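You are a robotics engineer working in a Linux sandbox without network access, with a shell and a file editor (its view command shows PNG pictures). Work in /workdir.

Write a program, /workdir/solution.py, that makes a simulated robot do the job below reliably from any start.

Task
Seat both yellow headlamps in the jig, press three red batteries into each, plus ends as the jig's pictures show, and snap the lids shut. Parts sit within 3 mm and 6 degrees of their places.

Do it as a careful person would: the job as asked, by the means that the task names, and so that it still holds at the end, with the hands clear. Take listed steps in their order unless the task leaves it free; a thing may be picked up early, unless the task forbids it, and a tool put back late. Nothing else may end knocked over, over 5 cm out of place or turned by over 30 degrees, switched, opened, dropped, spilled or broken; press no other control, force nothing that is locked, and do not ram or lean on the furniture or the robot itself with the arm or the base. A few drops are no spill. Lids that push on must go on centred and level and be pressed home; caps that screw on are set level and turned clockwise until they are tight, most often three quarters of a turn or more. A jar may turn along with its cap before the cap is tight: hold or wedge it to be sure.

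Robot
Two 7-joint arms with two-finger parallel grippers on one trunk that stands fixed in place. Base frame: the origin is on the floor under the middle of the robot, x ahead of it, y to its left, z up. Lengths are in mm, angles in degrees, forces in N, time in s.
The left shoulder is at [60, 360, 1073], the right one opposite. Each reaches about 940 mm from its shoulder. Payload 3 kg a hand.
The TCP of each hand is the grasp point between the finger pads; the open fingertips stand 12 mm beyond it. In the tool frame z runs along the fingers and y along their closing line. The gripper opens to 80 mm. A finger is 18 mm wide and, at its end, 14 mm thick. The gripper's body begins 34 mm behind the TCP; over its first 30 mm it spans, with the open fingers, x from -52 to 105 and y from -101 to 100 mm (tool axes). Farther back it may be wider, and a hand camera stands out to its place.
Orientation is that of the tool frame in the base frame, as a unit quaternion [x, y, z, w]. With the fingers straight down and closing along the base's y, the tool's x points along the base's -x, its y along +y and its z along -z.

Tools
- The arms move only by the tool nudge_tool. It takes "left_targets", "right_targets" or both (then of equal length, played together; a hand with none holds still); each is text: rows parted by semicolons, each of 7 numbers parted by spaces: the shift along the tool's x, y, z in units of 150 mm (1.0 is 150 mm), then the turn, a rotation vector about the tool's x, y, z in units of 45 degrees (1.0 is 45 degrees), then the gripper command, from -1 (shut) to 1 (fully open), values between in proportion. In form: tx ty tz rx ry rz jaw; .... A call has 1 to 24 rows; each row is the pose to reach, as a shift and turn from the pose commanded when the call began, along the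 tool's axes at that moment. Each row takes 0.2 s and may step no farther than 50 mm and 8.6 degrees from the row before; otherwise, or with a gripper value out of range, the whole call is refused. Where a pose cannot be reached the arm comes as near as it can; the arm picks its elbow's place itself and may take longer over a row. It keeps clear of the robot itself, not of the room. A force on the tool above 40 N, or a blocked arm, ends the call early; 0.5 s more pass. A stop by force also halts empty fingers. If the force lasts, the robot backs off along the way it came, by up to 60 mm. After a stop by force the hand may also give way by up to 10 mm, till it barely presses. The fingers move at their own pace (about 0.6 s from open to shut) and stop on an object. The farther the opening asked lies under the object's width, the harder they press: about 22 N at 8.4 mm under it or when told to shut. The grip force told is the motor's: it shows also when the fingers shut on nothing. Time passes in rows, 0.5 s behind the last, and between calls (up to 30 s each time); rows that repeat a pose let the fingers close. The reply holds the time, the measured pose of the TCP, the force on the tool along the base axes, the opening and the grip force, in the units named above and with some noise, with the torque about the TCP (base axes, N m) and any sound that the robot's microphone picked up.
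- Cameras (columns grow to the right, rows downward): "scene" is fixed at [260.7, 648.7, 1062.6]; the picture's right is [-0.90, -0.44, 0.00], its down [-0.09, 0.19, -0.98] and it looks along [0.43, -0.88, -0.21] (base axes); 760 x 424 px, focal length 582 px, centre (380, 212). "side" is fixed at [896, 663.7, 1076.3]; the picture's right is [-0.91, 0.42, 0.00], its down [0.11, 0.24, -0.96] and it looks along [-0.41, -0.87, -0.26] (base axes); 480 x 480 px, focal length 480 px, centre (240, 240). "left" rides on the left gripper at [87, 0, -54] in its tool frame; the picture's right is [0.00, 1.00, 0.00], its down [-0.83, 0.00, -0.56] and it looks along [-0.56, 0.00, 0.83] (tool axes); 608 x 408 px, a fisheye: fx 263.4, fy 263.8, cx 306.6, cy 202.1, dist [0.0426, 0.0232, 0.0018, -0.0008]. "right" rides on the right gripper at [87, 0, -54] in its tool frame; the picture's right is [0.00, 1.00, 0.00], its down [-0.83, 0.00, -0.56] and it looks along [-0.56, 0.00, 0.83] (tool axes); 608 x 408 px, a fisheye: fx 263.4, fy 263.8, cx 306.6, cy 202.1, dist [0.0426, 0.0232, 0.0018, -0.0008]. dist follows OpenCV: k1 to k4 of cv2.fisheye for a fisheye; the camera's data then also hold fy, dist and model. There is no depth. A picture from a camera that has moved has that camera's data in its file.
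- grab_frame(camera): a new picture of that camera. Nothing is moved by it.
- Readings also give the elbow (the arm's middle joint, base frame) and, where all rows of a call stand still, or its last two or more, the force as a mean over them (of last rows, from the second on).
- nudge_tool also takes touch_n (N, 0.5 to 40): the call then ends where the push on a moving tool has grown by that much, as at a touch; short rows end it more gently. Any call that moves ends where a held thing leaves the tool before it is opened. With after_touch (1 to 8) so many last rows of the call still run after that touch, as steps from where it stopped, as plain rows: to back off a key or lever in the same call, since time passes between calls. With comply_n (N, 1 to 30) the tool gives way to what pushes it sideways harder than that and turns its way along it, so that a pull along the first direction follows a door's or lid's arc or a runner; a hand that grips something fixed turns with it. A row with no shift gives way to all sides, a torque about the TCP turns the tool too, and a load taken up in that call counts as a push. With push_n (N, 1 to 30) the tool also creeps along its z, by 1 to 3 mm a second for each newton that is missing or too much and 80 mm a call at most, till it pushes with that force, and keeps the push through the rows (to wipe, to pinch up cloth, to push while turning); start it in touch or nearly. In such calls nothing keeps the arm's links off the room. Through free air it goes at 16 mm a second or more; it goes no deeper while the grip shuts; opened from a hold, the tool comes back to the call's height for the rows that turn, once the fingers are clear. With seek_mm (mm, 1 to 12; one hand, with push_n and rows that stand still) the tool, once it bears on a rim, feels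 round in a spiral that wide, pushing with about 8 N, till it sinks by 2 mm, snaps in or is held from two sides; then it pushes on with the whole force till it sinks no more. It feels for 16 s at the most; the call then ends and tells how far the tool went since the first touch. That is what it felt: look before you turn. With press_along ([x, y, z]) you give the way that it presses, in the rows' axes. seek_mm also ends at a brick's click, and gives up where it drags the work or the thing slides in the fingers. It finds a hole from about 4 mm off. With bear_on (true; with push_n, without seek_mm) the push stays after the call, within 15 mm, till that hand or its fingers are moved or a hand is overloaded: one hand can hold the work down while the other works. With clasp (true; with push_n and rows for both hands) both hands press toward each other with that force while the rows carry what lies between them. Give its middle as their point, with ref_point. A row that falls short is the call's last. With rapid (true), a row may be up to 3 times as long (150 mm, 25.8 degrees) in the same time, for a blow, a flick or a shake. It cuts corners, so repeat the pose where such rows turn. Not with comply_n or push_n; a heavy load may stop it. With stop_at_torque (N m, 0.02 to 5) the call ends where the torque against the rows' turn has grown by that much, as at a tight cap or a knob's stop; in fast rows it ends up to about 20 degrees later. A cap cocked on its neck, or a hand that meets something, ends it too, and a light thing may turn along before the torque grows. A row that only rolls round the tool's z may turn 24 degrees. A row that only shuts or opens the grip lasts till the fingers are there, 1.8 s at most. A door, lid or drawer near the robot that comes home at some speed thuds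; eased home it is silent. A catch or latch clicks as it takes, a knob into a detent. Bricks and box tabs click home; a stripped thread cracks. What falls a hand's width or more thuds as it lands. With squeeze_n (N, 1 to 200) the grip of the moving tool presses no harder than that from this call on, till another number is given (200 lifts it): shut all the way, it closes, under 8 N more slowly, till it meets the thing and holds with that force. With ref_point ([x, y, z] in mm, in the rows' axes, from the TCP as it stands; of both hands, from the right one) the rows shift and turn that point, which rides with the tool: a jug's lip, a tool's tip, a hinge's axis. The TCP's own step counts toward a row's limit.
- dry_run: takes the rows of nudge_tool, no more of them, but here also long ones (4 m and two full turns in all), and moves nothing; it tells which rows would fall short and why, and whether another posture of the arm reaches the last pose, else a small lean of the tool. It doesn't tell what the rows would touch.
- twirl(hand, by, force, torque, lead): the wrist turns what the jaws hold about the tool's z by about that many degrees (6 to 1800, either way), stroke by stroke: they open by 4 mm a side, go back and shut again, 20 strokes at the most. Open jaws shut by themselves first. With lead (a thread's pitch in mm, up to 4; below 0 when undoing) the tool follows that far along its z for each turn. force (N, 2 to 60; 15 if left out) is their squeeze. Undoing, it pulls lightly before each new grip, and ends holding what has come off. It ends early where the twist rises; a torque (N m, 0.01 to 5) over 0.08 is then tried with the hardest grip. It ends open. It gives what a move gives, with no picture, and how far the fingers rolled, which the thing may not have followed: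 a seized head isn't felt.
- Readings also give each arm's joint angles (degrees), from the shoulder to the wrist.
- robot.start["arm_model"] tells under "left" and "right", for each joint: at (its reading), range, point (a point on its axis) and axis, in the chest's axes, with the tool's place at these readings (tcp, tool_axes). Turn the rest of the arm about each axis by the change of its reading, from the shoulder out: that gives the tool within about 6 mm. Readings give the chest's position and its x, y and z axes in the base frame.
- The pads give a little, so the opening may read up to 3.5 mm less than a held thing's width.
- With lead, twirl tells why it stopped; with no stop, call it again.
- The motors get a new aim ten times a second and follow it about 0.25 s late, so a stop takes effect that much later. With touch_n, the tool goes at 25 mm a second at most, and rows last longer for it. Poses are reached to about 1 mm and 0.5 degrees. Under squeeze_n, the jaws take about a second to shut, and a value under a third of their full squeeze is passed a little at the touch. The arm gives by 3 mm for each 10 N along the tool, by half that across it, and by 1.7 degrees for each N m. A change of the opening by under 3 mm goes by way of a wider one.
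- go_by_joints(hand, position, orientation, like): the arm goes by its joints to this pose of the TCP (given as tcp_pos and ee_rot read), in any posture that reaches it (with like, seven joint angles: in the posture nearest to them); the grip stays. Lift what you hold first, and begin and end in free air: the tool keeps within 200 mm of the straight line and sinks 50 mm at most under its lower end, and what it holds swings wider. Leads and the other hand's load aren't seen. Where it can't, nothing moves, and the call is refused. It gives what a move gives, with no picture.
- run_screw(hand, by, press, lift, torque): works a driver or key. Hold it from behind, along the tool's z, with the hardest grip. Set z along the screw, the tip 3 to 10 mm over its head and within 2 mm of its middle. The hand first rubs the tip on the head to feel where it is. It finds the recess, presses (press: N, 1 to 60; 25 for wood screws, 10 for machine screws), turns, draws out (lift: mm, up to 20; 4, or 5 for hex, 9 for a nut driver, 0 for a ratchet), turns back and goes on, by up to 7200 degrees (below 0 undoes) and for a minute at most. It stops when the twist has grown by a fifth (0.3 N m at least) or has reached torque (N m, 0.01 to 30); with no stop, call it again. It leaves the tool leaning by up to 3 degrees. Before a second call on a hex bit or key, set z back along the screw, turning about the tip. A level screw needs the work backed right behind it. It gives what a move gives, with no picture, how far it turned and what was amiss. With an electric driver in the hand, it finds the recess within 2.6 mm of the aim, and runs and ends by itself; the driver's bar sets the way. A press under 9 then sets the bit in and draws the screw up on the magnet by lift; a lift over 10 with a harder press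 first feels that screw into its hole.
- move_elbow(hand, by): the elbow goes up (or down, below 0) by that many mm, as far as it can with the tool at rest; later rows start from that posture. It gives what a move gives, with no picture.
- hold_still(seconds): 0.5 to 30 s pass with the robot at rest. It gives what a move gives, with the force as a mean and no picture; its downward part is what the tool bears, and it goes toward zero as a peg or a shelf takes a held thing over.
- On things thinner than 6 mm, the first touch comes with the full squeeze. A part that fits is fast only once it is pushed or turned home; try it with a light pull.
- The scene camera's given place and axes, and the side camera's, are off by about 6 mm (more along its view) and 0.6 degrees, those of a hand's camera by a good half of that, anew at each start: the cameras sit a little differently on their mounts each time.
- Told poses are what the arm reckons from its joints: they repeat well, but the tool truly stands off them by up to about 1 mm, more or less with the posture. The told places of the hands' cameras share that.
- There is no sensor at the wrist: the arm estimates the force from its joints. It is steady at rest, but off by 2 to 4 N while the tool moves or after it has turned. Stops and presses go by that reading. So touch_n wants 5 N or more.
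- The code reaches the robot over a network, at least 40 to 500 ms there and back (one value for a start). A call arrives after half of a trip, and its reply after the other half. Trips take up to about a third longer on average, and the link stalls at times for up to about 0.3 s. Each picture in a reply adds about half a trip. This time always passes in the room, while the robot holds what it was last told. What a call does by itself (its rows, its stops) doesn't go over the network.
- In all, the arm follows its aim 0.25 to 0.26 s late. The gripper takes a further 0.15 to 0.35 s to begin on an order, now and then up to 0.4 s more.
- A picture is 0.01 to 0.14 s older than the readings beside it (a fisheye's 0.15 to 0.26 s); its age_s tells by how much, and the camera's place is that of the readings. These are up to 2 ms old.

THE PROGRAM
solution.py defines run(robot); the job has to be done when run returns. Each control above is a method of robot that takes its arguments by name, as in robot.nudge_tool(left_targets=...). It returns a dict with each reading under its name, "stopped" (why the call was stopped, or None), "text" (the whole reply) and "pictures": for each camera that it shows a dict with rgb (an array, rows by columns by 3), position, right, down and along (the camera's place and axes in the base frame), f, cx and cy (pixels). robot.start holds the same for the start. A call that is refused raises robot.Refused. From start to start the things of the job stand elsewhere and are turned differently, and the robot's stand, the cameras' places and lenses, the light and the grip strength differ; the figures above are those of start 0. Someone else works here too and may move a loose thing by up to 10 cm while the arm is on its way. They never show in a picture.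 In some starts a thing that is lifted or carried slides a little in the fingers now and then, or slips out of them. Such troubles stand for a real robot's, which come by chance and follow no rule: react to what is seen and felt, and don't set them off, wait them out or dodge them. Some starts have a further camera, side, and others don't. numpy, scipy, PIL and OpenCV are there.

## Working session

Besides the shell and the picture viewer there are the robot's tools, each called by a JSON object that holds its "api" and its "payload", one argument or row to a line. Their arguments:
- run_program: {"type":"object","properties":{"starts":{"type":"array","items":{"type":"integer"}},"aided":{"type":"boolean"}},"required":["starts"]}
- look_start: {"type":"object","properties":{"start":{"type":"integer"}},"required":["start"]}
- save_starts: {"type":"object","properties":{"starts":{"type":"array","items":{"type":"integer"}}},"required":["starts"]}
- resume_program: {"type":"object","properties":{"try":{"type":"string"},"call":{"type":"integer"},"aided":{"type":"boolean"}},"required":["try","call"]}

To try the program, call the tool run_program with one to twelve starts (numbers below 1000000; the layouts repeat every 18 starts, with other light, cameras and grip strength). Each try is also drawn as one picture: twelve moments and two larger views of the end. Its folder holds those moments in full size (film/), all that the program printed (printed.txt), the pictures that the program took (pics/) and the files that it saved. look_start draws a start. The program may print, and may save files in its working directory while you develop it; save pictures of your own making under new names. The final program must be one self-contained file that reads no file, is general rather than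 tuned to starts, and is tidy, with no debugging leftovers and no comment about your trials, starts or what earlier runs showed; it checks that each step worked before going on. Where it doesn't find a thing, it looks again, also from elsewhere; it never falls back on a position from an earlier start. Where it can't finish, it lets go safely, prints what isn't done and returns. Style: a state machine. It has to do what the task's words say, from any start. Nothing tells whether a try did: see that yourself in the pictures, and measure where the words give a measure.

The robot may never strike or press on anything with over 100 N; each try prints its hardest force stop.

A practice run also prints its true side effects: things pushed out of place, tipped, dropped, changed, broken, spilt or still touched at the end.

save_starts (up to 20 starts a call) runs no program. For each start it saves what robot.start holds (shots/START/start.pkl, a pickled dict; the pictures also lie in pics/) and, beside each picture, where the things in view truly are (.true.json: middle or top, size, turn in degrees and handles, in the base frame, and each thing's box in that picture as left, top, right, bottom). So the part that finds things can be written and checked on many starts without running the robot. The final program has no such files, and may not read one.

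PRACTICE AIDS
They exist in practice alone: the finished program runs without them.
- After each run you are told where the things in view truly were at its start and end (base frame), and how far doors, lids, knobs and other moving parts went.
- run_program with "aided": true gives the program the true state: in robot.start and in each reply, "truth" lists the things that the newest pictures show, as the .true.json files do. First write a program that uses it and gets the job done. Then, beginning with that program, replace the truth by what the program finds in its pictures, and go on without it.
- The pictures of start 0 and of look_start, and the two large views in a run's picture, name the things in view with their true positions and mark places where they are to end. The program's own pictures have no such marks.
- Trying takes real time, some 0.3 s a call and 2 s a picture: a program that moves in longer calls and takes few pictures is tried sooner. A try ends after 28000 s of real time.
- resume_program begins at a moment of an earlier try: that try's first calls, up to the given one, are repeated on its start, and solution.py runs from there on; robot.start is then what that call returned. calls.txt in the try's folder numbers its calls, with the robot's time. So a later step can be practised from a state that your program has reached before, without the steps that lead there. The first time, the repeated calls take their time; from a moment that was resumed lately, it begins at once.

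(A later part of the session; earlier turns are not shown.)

```bash
cd /workdir && wc -l src/*.py && cat src/a_geometry.py src/b_vision.py
```

```text
  169 src/a_geometry.py
  439 src/b_vision.py
  407 src/c_planning.py
   85 src/d_arm.py
  572 src/e_job.py
 1672 total
"""Seat two headlamps in the jig, press three batteries into each and snap the lids shut.

Lengths are in mm, angles in degrees.  The file has five parts: geometry, vision (edge models
fitted to the hand cameras' pictures), planning (grasps and paths checked against boxes), the
arm driver, and the state machine that does the job.

Frames of the things, all with z up:
  jig      origin on its top face, x from its pictures toward its pockets
  lamp     origin in the middle of its top rim, x toward the hinge
  battery  origin in its middle, x toward the plus end
  leaflet  origin in the middle of its lower edge, x away from the reader
"""
import enum
import functools
import itertools
import math
from dataclasses import dataclass, field, replace

import cv2
import numpy as np
from numpy.lib.stride_tricks import sliding_window_view
from scipy.optimize import least_squares
from scipy.spatial.transform import Rotation

# ---------------------------------------------------------------------------- geometry

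X, Y, Z = np.eye(3)

JIG_HEIGHT, BOARD_HEIGHT = 27.0, 11.0       # top faces over the table
POCKET_X, POCKET_Y = 17.3, 50.0
PICTURE_X, PICTURE_PITCH = -32.0, 11.32     # the battery pictures on the jig
LAMP_HEIGHT, LAMP_LENGTH, HINGE_X, LID_HEIGHT = 21.0, 66.0, 20.7, 8.4
SLOT_PITCH, SLOT_DEPTH = 11.8, 6.0          # depth of a seated battery's axis under the rim
BATTERY_LENGTH, BATTERY_RADIUS = 44.5, 5.25
LEAFLET_WIDTH, LEAFLET_LENGTH, LEAFLET_LEAN = 420.0, 297.0, 26.8
FINGER_END = 12.0                           # fingertips beyond the TCP


def turn(rotation_vector):
    """Rotation matrices of one or many rotation vectors."""
    return Rotation.from_rotvec(rotation_vector, degrees=True).as_matrix()


def turn_vector(matrix):
    return Rotation.from_matrix(matrix).as_rotvec(degrees=True)


def norm(vector):
    return float(np.linalg.norm(vector))


def unit(vectors):
    return vectors / (np.linalg.norm(vectors, axis=-1, keepdims=True) + 1e-12)


def angle_between(a, b):
    return math.degrees(math.atan2(norm(np.cross(a, b)), np.dot(a, b)))


def upright(x_axis):
    """The axes with this x and a level y."""
    y_axis = unit(np.cross(Z, x_axis))
    return np.stack([unit(x_axis), y_axis, np.cross(unit(x_axis), y_axis)], axis=1)


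class Pose:
    """A place p and axes R; `pose @ other` chains poses or carries points out of the frame."""

    def __init__(self, p=(0, 0, 0), R=np.eye(3)):
        self.p, self.R = np.array(p, float), R

    def __matmul__(self, other):
        if isinstance(other, Pose):
            return Pose(self @ other.p, self.R @ other.R)
        return np.asarray(other, float) @ self.R.T + self.p

    def inverse(self):
        return Pose(-self.R.T @ self.p, self.R.T)

    def shifted(self, shift):
        return Pose(self.p + shift, self.R)

    def yaw(self):
        return math.degrees(math.atan2(self.R[1, 0], self.R[0, 0]))


def level(p, yaw=0.0):
    return Pose(p, turn(yaw * Z))


def lid_frame(angle):
    """The lid in the lamp's frame, 0 shut to 180 open: x from the hinge outward, z off its inner face."""
    return Pose((HINGE_X, 0, 0), turn((angle - 180) * Y))


def box(x, y, z, frame=Pose()):
    """A box from its spans in a frame, as a row: middle, half sizes, axes."""
    spans = np.sort(np.array([x, y, z], float))
    return np.r_[frame @ spans.mean(1), np.ptp(spans, axis=1) / 2, frame.R.ravel()]


def carried(pose, boxes):
    boxes = np.array(boxes, float)
    boxes[:, :3] = pose @ boxes[:, :3]
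    boxes[:, 6:] = (pose.R @ boxes[:, 6:].reshape(-1, 3, 3)).reshape(-1, 9)
    return boxes


def margin(width):
    """Added to boxes, it widens them sideways."""
    return np.r_[0, 0, 0, width, width, np.zeros(10)]


def box_points(row):
    """Corners and the middles of the edges and faces of a box."""
    steps = np.array(list(itertools.product((-1, 0, 1), repeat=3)))
    return row[:3] + (steps * row[3:6]) @ row[6:].reshape(3, 3).T


def clearance(first, second, enough=15.0):
    """Least gap between two sets of boxes (separating axes), counted up to `enough`."""
    first, second = np.asarray(first), np.asarray(second)
    offsets = first[:, None, :3] - second[None, :, :3]
    outside = np.abs(np.einsum("mnk,nkj->mnj", offsets, second[:, 6:].reshape(-1, 3, 3))) - second[:, 3:6]
    i, j = np.nonzero(outside.max(2) - np.linalg.norm(first[:, 3:6], axis=1)[:, None] < enough)
    if not len(i):
        return enough
    a, b = (rows[:, 6:].reshape(-1, 3, 3).transpose(0, 2, 1) for rows in (first[i], second[j]))
    crossed = np.cross(a[:, :, None], b[:, None]).reshape(-1, 9, 3)
    axes = unit(np.concatenate([a, b, crossed + 1e-6 * a[:, :1]], axis=1))
    gaps = (np.abs(axes @ offsets[i, j][:, :, None])
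            - np.abs(axes @ a.transpose(0, 2, 1)) @ first[i, 3:6, None]
            - np.abs(axes @ b.transpose(0, 2, 1)) @ second[j, 3:6, None])
    return min(enough, float(gaps.max(1).min()))


def finger_boxes(opening, closing_to=None):
    """The fingers in the tool frame, with the room that they sweep while closing."""
    outer, inner = opening / 2, (opening if closing_to is None else closing_to) / 2
    return [box((-width, width), (side * (inner + near), side * (outer + far)), z)
            for side in (-1, 1)
            for width, near, far, z in ((9, 0, 14.3, (-6, FINGER_END)), (10, 8, 21, (-14, -6)),
                                        (10.5, 11, 26.5, (-34, -14)))]


HAND_BOXES = [box((-22, 22), (-103, 103), (-64, -34)),      # body
              box((-33, 33), (-105, 103), (-125, -64)),
              box((-53, -22), (-18, 18), (-82, -44)),       # box on its back
              box((74, 111), (-15, 15), (-85, -48)),        # camera
              box((22, 80), (-8, 8), (-102, -64)),
              box((-46, 46), (-46, 92), (-158, -108)),      # wrist
              box((-46, 46), (-46, 46), (-290, -158))]


def lamp_boxes(lid_angle=180.0):
    lid = lid_frame(lid_angle)
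    return [box((-21.5, 21), (-33, 33), (-LAMP_HEIGHT, 0)), box((-25, -21), (-10, 10), (-18, -6)),
            box((0, 41), (-33, 33), (-8.5, 0), lid), box((39, 44), (-6, 6), (-4, 9.5), lid)]


def battery_boxes():
    """Two crossed boxes that stand in for the round section."""
    length = (-BATTERY_LENGTH / 2, BATTERY_LENGTH / 2)
    return [box(length, (-5.25, 5.25), (-2.6, 2.6)), box(length, (-2.6, 2.6), (-5.25, 5.25))]


def leaflet_sheet(leaflet):
    """The leaflet's face: z runs up the sheet, x into it."""
    return leaflet @ Pose(R=turn(LEAFLET_LEAN * Y))


# ---------------------------------------------------------------------------- vision

LIGHT, BLUE, RED, YELLOW = range(4)
CHANNELS = np.array([[1 / 3, 1 / 3, 1 / 3], [0, 0, 1], [1, -2, 1], [-0.3, 1.3, -1]], np.float32)
CAMERA_MOUNT = Pose((86.7, 0, -53.1), np.array([[0, -0.82713, -0.56201], [1, 0, 0], [0, -0.56201, 0.82713]]))


class View:
    """A hand camera's picture as linear colour channels, with the camera's pose and a mask."""

    def __init__(self, picture, tcp, mount_error, blinds):
        u, _, vt = np.linalg.svd(np.array([picture[k] for k in ("right", "down", "along")], float).T)
        self.tool = Pose(tcp, u @ vt @ CAMERA_MOUNT.R.T)
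        self.camera = self.tool @ CAMERA_MOUNT.shifted(mount_error)
        self.focal = np.array([picture["f"], picture["fy"]])
        self.centre = np.array([picture["cx"], picture["cy"]])
        self.distortion = np.r_[picture["dist"][::-1], 1.0]
        rgb = cv2.GaussianBlur(picture["rgb"].astype(np.float32), (0, 0), 0.7)
        rows, columns = np.indices(rgb.shape[:2])
        radius = np.hypot(columns - self.centre[0], rows - self.centre[1])
        self.mask = ((radius < 1.1 * self.focal[0]) & (rows < self.centre[1] + 0.55 * self.focal[1])).astype(np.uint8)
        self.mask[:2] = 0
        self.layers = rgb @ CHANNELS.T / np.percentile(rgb.mean(2)[self.mask > 0], 75)
        self.mask = self.masked(carried(self.tool, blinds)) if len(blinds) else self.mask

    def pixels(self, points):
        q = (points - self.camera.p) @ self.camera.R
        off_axis = np.hypot(q[..., 0], q[..., 1]) + 1e-9
        angle = np.arctan2(off_axis, q[..., 2])
        scale = angle * np.polyval(self.distortion, angle ** 2) / off_axis
        return q[..., :2] * scale[..., None] * self.focal + self.centre

    def rays(self, pixels):
        q = (pixels - self.centre) / self.focal
        radius = angle = np.linalg.norm(q, axis=-1, keepdims=True)
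        for _ in range(8):
            angle = radius / np.polyval(self.distortion, angle ** 2)
        return np.concatenate([unit(q) * np.sin(angle), np.cos(angle)], axis=-1) @ self.camera.R.T

    def masked(self, boxes):
        """The mask without what these boxes cover."""
        mask = self.mask.copy()
        for row in boxes:
            hull = cv2.convexHull(np.rint(self.pixels(box_points(row))).astype(np.int32))
            cv2.fillConvexPoly(mask, hull, 0)
            cv2.polylines(mask, [hull], True, 0, 3)
        return mask

    def without(self, boxes):
        view = object.__new__(View)
        view.__dict__.update(self.__dict__, mask=self.masked(boxes))
        return view

    def sample(self, pixels):
        """All channels at a table of pixels, and whether each pixel can be seen."""
        where = pixels.astype(np.float32)
        return (cv2.remap(self.layers, where, None, cv2.INTER_LINEAR, borderMode=cv2.BORDER_REPLICATE),
                cv2.remap(self.mask, where, None, cv2.INTER_NEAREST) > 0)

    def shows(self, point):
        around = point + np.array([[8 * X, -8 * X, 8 * Y, -8 * Y]])
        return self.sample(self.pixels(around))[1].all()

    def patch(self, frame, xs, ys):
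        """The same on a grid in the xy plane of a frame."""
        grid = np.stack(np.meshgrid(xs, ys, [0.0], indexing="ij"), axis=-1)[:, :, 0]
        return self.sample(self.pixels(frame @ grid))


def edge(a, b, rise, channel, count):
    """Points from a to b on an edge across which a channel grows in the direction `rise`."""
    a, b = np.array(a, float), np.array(b, float)
    return [np.r_[a + (b - a) * (k + 0.5) / count, rise, unit(b - a), channel] for k in range(count)]


def long_edge(x, rise, channel):
    """An edge along a lamp's length."""
    return edge((x, -24, -0.3), (x, 24, -0.3), rise * X, channel, 10)


def end_edges(middle, y, channel):
    """The edges at both ends of a lamp or of its lid, rising outward."""
    return sum((edge((middle - 12, side * y, 0), (middle + 12, side * y, 0), side * Y, channel, 7) for side in (-1, 1)), [])


class Outline:
    """An edge model.  That of a round thing turns about its x to face the camera."""

    def __init__(self, rows, round_thing=False):
        rows = np.array(rows)
        self.points, self.rises, self.tangents = rows[:, :3], rows[:, 3:6], rows[:, 6:9]
        self.channels, self.round_thing = rows[:, 9].astype(int), round_thing

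    def place(self, view, p, R, offsets=0.0):
        """Pixels of the points plus offsets, for one pose or a batch."""
        if self.round_thing:
            across = unit(np.cross(view.camera.p - p, R[..., 0]))
            R = np.stack([R[..., 0], across, np.cross(R[..., 0], across)], axis=-1)
        return view.pixels((self.points + offsets) @ np.swapaxes(R, -1, -2) + p[..., None, :])

    def contrast(self, views, p, R, span):
        """For a batch of poses, the share of the edges that rise as they should within +-span."""
        total, index = 0.0, np.arange(len(self.points))
        for view in views:
            (high, seen_high), (low, seen_low) = (view.sample(self.place(view, p, R, side * span * self.rises))
                                                  for side in (1, -1))
            rise = (high - low)[:, index, self.channels]
            total = total + (np.tanh(rise / 0.3) * seen_high * seen_low).mean(1)
        return total / len(views)

    def search(self, views, starts, spread, spans, count=300):
        """The best pose near the starts, by resampling round the leaders in ever finer steps."""
        random = np.random.default_rng(0)
        p, R = np.array([s.p for s in starts]), np.array([s.R for s in starts])
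        for step, span in enumerate(spans):
            leaders = np.argsort(-self.contrast(views, p, R, span))[:max(3, 24 - 4 * step)]
            parents = leaders[np.arange(count) % len(leaders)]
            noise = random.normal(size=(count, 6)) * spread * 0.72 ** step
            noise[:len(leaders)] = 0
            p, R = p[parents] + np.einsum("nij,nj->ni", R[parents], noise[:, :3]), R[parents] @ turn(noise[:, 3:])
        scores = self.contrast(views, p, R, spans[-1])
        return Pose(p[scores.argmax()], R[scores.argmax()]), scores.max()

    def scan(self, view, p, R, radius):
        """Slide each of a batch of poses over the picture by up to `radius` mm: the best places and their scores."""
        pixels = self.place(view, p, R)
        along, up = (self.place(view, p, R, 0.1 * way) - pixels for way in (self.tangents, self.rises))
        normals = along[..., ::-1] * (1, -1)
        normals *= np.sign((normals * up).sum(-1, keepdims=True))
        bins = np.rint(np.arctan2(normals[..., 1], normals[..., 0]) * 8 / np.pi).astype(int) % 16
        distances = np.linalg.norm(p - view.camera.p, axis=1, keepdims=True)
        reach = int(radius * view.focal[0] / distances.mean())
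        corner = np.floor(pixels.min((0, 1))) - reach
        pixels = np.rint(pixels - corner - reach).astype(int)
        values, seen = view.sample(np.stack(np.meshgrid(*map(np.arange, pixels.max((0, 1)) + 2 * reach + 1)), axis=-1) + corner)
        down, right = np.gradient(values, axis=(0, 1))
        slopes = np.array([cv2.dilate(right * math.cos(a) + down * math.sin(a), np.ones((3, 3))) for a in np.arange(16) * np.pi / 8])
        responses = np.moveaxis(np.tanh(np.maximum(slopes, 0) / 0.05) * seen[..., None], 3, 1).copy()
        windows = sliding_window_view(responses, (2 * reach + 1,) * 2, axis=(2, 3))[..., ::2, ::2]
        maps = np.array([windows[b, self.channels, at[:, 1], at[:, 0]].mean(0) for b, at in zip(bins, pixels)])
        best = np.array(np.unravel_index(maps.reshape(len(maps), -1).argmax(1), maps.shape[1:]))
        return view.camera.p + distances * view.rays(view.pixels(p) + 2 * best.T[:, ::-1] - reach), maps.max((1, 2))

    def edges(self, view, pose, reach):
        """Where each edge lies within `reach` pixels of the model: pixels, normals, found, seen."""
        pixels = self.place(view, pose.p, pose.R)
        normals = unit(self.place(view, pose.p, pose.R, 0.1 * self.tangents) - pixels)[:, ::-1] * (1, -1)
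        normals *= np.sign(((self.place(view, pose.p, pose.R, 0.1 * self.rises) - pixels) * normals).sum(1))[:, None]
        steps, index = np.arange(-reach - 0.75, reach + 0.8, 0.25), np.arange(len(pixels))
        values, seen = view.sample(pixels[:, None] + steps[:, None] * normals[:, None])
< truncated lines 329-338 >
...d turn, in its own axes)."""
        prior, spread, pose = prior or start, np.maximum(spread, 1e-3), start
        state = np.r_[prior.inverse() @ start.p, turn_vector(prior.R.T @ start.R)] / spread

        def moved(x):
            return prior @ Pose((x * spread)[:3], turn((x * spread)[3:]))

        def misses(x, measured):
            at = moved(x)
            return [((self.place(view, at.p, at.R) - pixels) * normals).sum(1)[found]
                    for view, (pixels, normals, found, _) in zip(views, measured)]

        def residuals(x, measured):
            errors = np.concatenate(misses(x, measured)) / 0.5
            return np.r_[np.sign(errors) * np.sqrt(np.log1p(errors ** 2)), x]

        for reach in reaches:
            measured = [self.edges(view, pose, reach) for view in views]
            state = least_squares(residuals, state, args=(measured,), max_nfev=12).x
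            pose = moved(state)
        support = [(np.abs(miss) < 1).sum() / max(seen.sum(), len(seen) / 2)
                   for miss, (_, _, _, seen) in zip(misses(state, measured), measured)]
        return pose, np.array(support)

    def track(self, view, expected, spread):
        """The pose near an expected one, and the share of its edges that the view shows there."""
        pose, _ = self.search([view], [expected], spread, (2, 2, 1.5, 1.2, 1, 1), count=400)
        pose, support = self.refine([view], pose, spread, expected)
        return pose, support[0]


def finger_outline(opening):
    """The borders of the dark finger pads, in the tool frame."""
    rows = []
    for side in (-1, 1):
        y = [side * (opening / 2 + offset) for offset in (1, 8, 9.25, 8.4)]
        rows += edge((9, y[2], -4), (9, y[2], 8), side * Y, LIGHT, 12)
        rows += edge((6.5, y[0], 11.4), (6.5, y[1], 11.4), Z, LIGHT, 8)
        rows += edge((-6, y[3], -5.8), (7, y[3], -5.8), -Z, LIGHT, 8)
        rows += edge((-8.3, y[0], -5.8), (-8.3, y[1] - side, -5.8), -Z, LIGHT, 6)
    return Outline(rows)


def jig_outline(polarity=None):
    """The red bars of the jig's pictures; their ends too once the polarity is known."""
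    rows = []
    for pocket, slot in itertools.product((0, 1), (0, 1, 2)):
        x, y = PICTURE_X + (slot - 1) * PICTURE_PITCH, (2 * pocket - 1) * POCKET_Y
        for side in (-1, 1):
            rows += edge((x + side * 4.49, y - 11, 0), (x + side * 4.49, y + 11, 0), -side * X, RED, 4)
            if polarity:
                end = y + side * (12.53 if side == polarity[pocket, slot] else 16.62)
                rows += edge((x - 3, end, 0), (x + 3, end, 0), -side * Y, RED, 3)
    return Outline(rows)


def battery_outline():
    """Sides and end rings of the red sleeve, and the step from it to the white and the black cap."""
    rows, r = [], BATTERY_RADIUS
    for side, end in ((-1, -15.75), (1, 14.25)):
        rows += edge((-14.5, side * r, 0), (13, side * r, 0), -side * Y, RED, 10)
        for angle in np.radians([-45, -22, 0, 22, 45]):
            point = np.array([end, r * math.sin(angle), r * math.cos(angle)])
            along = np.array([0, math.cos(angle), -math.sin(angle)])
            rows += edge(point - along, point + along, -side * X, RED, 1)
            rows += edge(point - along, point + along, X, LIGHT, 1)
    return Outline(rows, round_thing=True)


RIM_EDGES = (long_edge(-18.2, -1, BLUE) + long_edge(-20.8, -1, YELLOW) + long_edge(18.2, 1, BLUE)
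             + end_edges(0, 30.2, BLUE) + end_edges(0, 32.5, YELLOW)
             + sum((edge((21.7, side * 13, 0), (21.7, side * 25, 0), -X, BLUE, 4) for side in (-1, 1)), []))
LID_EDGES = long_edge(59.6, 1, BLUE) + end_edges(41.3, 30.6, BLUE) + end_edges(41.3, 32.5, YELLOW)
BAY_EDGES = sum((edge((x - 2.5, side * 23.3, -1.6), (x + 2.5, side * 23.3, -1.6), side * Y, LIGHT, 3) for x in (-6, 6) for side in (-1, 1)), [])
RIM, OPEN_LAMP = Outline(RIM_EDGES + BAY_EDGES), Outline(RIM_EDGES + BAY_EDGES + LID_EDGES)
LID_ENDS = {side: Outline(edge((8, side * 33, -1), (36, side * 33, -1), -Z, YELLOW, 14)) for side in (-1, 1)}
BATTERY = battery_outline()
LEAFLET = Outline(edge((0, -200, 0), (0, 200, 0), X, BLUE, 30) + sum(
    (edge((2, side * LEAFLET_WIDTH / 2, 4), (55, side * LEAFLET_WIDTH / 2, 109), -side * Y, BLUE, 10)
     for side in (-1, 1)), []))


def measure_mount(picture, tcp, opening):
    """How far the camera sits off its told place, from where it sees its own fingers."""
    view = View(picture, tcp, np.zeros(3), [])
    outline = finger_outline(opening)
    starts = [view.tool @ Pose(shift) for shift in itertools.product(np.arange(-12, 13, 3.0), repeat=3)]
    pose, _ = outline.search([view], starts, np.r_[2, 2, 2, 0, 0, 0], (2, 2, 1.5, 1, 1, 0.7))
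    pose, support = outline.refine([view], pose, np.r_[10, 10, 10, 0, 0, 0])
    return -(view.tool.inverse() @ pose.p), support[0]


def peaks(values, floor, spacing):
    """Rows and columns of the local maxima above a floor, the highest first."""
    values = values.astype(np.float32)
    spots = np.argwhere((values >= cv2.dilate(values, np.ones((spacing, spacing)))) & (values > floor))
    return spots[np.argsort(-values[tuple(spots.T)])]


def find_jig(views):
    """The jig and the plus direction of each slot, from pairs of red spots a pocket pitch apart."""
    guesses = []
    for view in views:
        spots = peaks(cv2.GaussianBlur(view.layers[..., RED] * view.mask, (0, 0), 4), 0.12, 11)[:25]
        rays = [ray / -ray[2] for ray in view.rays(spots[:, ::-1].astype(float)) if ray[2] < -0.3]
        for a, b in itertools.permutations(rays, 2):
            distance, across = 2 * POCKET_Y / norm(b - a), unit(b - a)
            if across[1] > 0.5 and 100 < distance < 500:
                guess = Pose(view.camera.p + distance * (a + b) / 2, upright(np.cross(across, Z)))
                guesses.append((view, guess @ Pose((-PICTURE_X, 0, 0))))
    bars = jig_outline()
    guesses.sort(key=lambda g: -bars.contrast([g[0]], g[1].p[None], g[1].R[None], 2.0)[0])
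    best = None
    for _, guess in guesses[:6]:
        pose, score = bars.search(views, [guess], np.r_[3, 4, 5, 0, 0, 2], (2, 2, 2, 1.5, 1.5, 1.2, 1.2))
        if best is None or score > best[1]:
            best = pose, score
    if best is None:
        return None
    polarity = read_polarity(views, best[0])
    pose, support = jig_outline(polarity).refine(views, best[0], np.r_[10, 10, 10, 0, 0, 5])
    return (pose, polarity) if support.max() > 0.7 else None


def read_polarity(views, jig):
    """For each (pocket, slot), the sign of the jig's y toward which the picture's white plus end lies."""
    polarity = {}
    for pocket, slot in itertools.product((0, 1), (0, 1, 2)):
        row = jig @ Pose((PICTURE_X + (slot - 1) * PICTURE_PITCH, (2 * pocket - 1) * POCKET_Y, 0))
        ends = np.array([15, 17, 19, 21.0])
        patches = [view.patch(row, np.arange(-3, 4.0), np.r_[-ends, ends]) for view in views]
        lighter = sum((values[..., LIGHT] * np.repeat([-1, 1], 4)).sum() for values, seen in patches if seen.all())
        polarity[pocket, slot] = 1 if lighter > 0 else -1
    return polarity


def find_leaflet(views, table):
    """The leaflet behind the jig, from its bright lower edge and sides; `table` is the jig's foot."""
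    starts = [table @ level((x, y, 0), yaw) for x in range(110, 230, 8)
              for y in range(-160, 161, 10) for yaw in range(-12, 13, 3)]
    pose, _ = LEAFLET.search(views, starts, np.r_[4, 6, 0, 0, 0, 1.5], (7, 6, 5, 4, 3, 2, 2))
    pose, support = LEAFLET.refine(views, pose, np.r_[5, 5, 0, 0, 0, 2])
    return pose if support.max() > 0.5 else None


class Bench:
    """What stays put: the table, the kit board, the jig with the pockets that hold a lamp, and the leaflet."""

    def __init__(self, jig):
        self.jig, self.leaflet, self.occupied = jig, None, set()
        self.table = jig.shifted(-JIG_HEIGHT * Z)

    def floor(self, point):
        """The height of the surface under a point."""
        if any(np.all(np.abs((self.pocket(index).inverse() @ point)[:2] - (HINGE_X, 0)) < (41, 33)) for index in self.occupied):
            return self.jig.p[2] + LAMP_HEIGHT
        if np.all(np.abs((self.jig.inverse() @ point)[:2] - (-1.2, 0)) < (52, 100)):
            return self.jig.p[2]
        on_board = np.all(np.abs((self.table.inverse() @ point)[:2] - (7, -20)) < (105, 250))
        return self.table.p[2] + BOARD_HEIGHT * on_board

    def holds(self, point):
        x, y, _ = self.table.inverse() @ point
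        return -200 < x < 330 and abs(y) < 560

    def meet(self, origin, ray, lift):
        """Where a ray comes down to `lift` over the surface."""
        for rise in (JIG_HEIGHT + LAMP_HEIGHT, JIG_HEIGHT, BOARD_HEIGHT, 0):
            height = self.table.p[2] + rise
            point = origin + ray * (height + lift - origin[2]) / min(ray[2], -1e-3)
            if self.floor(point) > height - 3:
                break
        return point

    def printed_matter(self):
        """Boxes round the printed batteries, which must not be taken for real ones."""
        sheet = leaflet_sheet(self.leaflet)
        return ([box((-50, -14), (y - 20, y + 20), (0, 0), self.jig) for y in (-POCKET_Y, POCKET_Y)]
                + [box((0, 0), (y, y + 50), (z, z + 70), sheet) for y in range(-200, 200, 50) for z in range(12, 290, 70)])

    def pocket(self, index):
        """The pose of a lamp seated in a pocket."""
        return self.jig @ Pose((POCKET_X, (2 * index - 1) * POCKET_Y, LAMP_HEIGHT))

    def boxes(self):
        """Table, board, jig, the battery cradles on the board, the pocket rims and the leaflet."""
        rows = [box((-230, 600), (-900, 900), (-40, 0), self.table),
                box((-98, 112), (-270, 230), (-5, BOARD_HEIGHT), self.table),
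                box((-53, 51), (-100, 100), (-20, 0), self.jig)]
        rows += [box((x - 9, x + 9), (y - 3, y + 3), (5, BOARD_HEIGHT + 11.5), self.table)
                 for x in (-53, 7.5, 67.5) for y in (-236, -206, -164, -134)]
        rows += [box((POCKET_X - 25, POCKET_X + 25), (y - 35, y + 35), (0, 5), self.jig) for y in (-POCKET_Y, POCKET_Y)]
        if self.leaflet:
            half = LEAFLET_WIDTH / 2
            rows += [box((0, 10), (-half, half), (-10, LEAFLET_LENGTH + 10), leaflet_sheet(self.leaflet)),
                     box((60, 200), (-half, half), (0, 120), self.leaflet)]
        return np.array(rows)


def find_batteries(view, bench, farthest):
    """Every battery that a view shows within a distance of the camera."""
    view, found = view.without(bench.printed_matter()), []
    colour = view.layers[..., RED] / (view.layers[..., LIGHT] + 0.15) * view.mask
    for spot in peaks(cv2.GaussianBlur(colour, (0, 0), 2.5), 0.28, 9):
        point = bench.meet(view.camera.p, view.rays(spot[::-1].astype(float)), BATTERY_RADIUS)
        if norm(point - view.camera.p) > farthest or not bench.holds(point):
            continue
        if any(np.all(np.abs(other.inverse() @ point) < (22, 7, 20)) for other in found):
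            continue
        starts = [level(point, yaw) @ Pose((shift, side, 0))
                  for yaw in range(0, 360, 10) for shift in (-12, -6, 0, 6, 12) for side in (-2.5, 0, 2.5)]
        pose, score = BATTERY.search([view], starts, np.r_[2, 2, 0, 0, 0, 5], (2.5, 2, 2, 1.5, 1.5), count=150)
        if score < 0.3:
            continue
        pose, support = BATTERY.refine([view], pose, np.r_[5, 5, 1.5, 0, 4, 10])
        if support[0] > 0.55 and all(norm(pose.p - other.p) > 8 for other in found):
            found.append(Pose(pose.p, upright(pose.R[:, 0])))
    return found


def fit_lamp(view, point, radius=35.0):
    """The open lamp whose hinge is near a point, level or propped on an edge, and the share of its edges found."""
    tilts = [0 * X] + [turn(heading * Z) @ (tilt * X) for tilt, step in ((11, 60), (22, 30)) for heading in range(0, 360, step)]
    R = np.array([turn(tilt) @ turn(yaw * Z) for tilt in tilts for yaw in range(0, 360, 6)])
    p, scores = OPEN_LAMP.scan(view, point - HINGE_X * R[:, :, 0], R, radius)
    fits = []
    for index in np.argsort(-scores)[:12]:
        pose = Pose(p[index], R[index])
        if ribbing([view], pose) < 0:
            pose = pose @ level((2 * HINGE_X, 0, 0), 180)
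        fits.append(OPEN_LAMP.refine([view], pose, np.r_[8, 8, 8, 10, 10, 10], reaches=(3, 2.5, 2, 2)))
    pose, support = max(fits, key=lambda fit: fit[1][0] + ribbing([view], fit[0]) / 2 + fit[0].R[2, 2])
    return pose, support[0]


def ribbing(views, lamp):
    """How much more detail the ribbed battery bay shows than the smooth lid, from -1 to 1."""
    detail = np.zeros(2)
    for view in views:
        for part in (0, 1):
            values, seen = view.patch(lamp @ Pose((2 * HINGE_X * part, 0, 0)), np.arange(-13, 14.0), np.arange(-26, 27.0))
            light = np.sqrt(np.maximum(values[..., LIGHT], 0))
            detail[part] += (np.abs(light - cv2.GaussianBlur(light, (0, 0), 3)) * seen).sum()
    return (detail[0] - detail[1]) / (detail.sum() + 1e-9)


def find_lamps(view, bench, farthest):
    """Every open lamp that a view shows within a distance of the camera, starting from dark patches."""
    plane = Pose(view.camera.p * (1, 1, 0) + bench.jig.p[2] * Z)
    view, steps, found = view.without(bench.printed_matter()), np.arange(-farthest, farthest, 3.0), []
    values, seen = view.patch(plane, steps, steps)
    dark = cv2.GaussianBlur(((values[..., LIGHT] < 0.5) & seen).astype(np.float32), (0, 0), 6)
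    for spot in peaks(dark, 0.3, 15):
        point = bench.meet(view.camera.p, unit(plane @ np.r_[steps[spot], 0] - view.camera.p), LAMP_HEIGHT)
        if norm(point - view.camera.p) > farthest or not bench.holds(point):
            continue
        if all(norm(other @ (HINGE_X, 0, 0) - point) > 45 for other in found):
            pose, support = fit_lamp(view, point)
            if support > 0.35 and support + ribbing([view], pose) > 1.05 and all(norm(pose.p - other.p) > 30 for other in found):
                found.append(pose)
    return found


def triangulate(outline, views, pose):
    """Fit a thing to two views; it was found in the last one, whose line of sight leaves its height in doubt."""
    sight = unit(pose.p - views[-1].camera.p)
    starts = [pose.shifted(depth * sight) @ Pose(R=turn(tilt * Y)) for depth in np.arange(-14, 14.1, 2) for tilt in range(-24, 25, 6)]
    pose, _ = outline.search(views, starts, np.r_[1, 1, 1.5, 2, 3, 2], (2, 2, 1.5, 1.2, 1.2))
    return outline.refine(views, pose, np.r_[4, 4, 4, 6 * (not outline.round_thing), 6, 6])


def lid_angle(view, lamp):
    """How far a lid stands open, from the yellow wall at its end nearer to the camera."""
    angles = np.arange(0, 181.0, 2)
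    lids = [lamp @ lid_frame(angle) for angle in angles]
    end = LID_ENDS[1 if (lamp.inverse() @ view.camera.p)[1] > 0 else -1]
    scores = end.contrast([view], np.array([lid.p for lid in lids]), np.array([lid.R for lid in lids]), 1.8)
    return angles[scores.argmax()]
```

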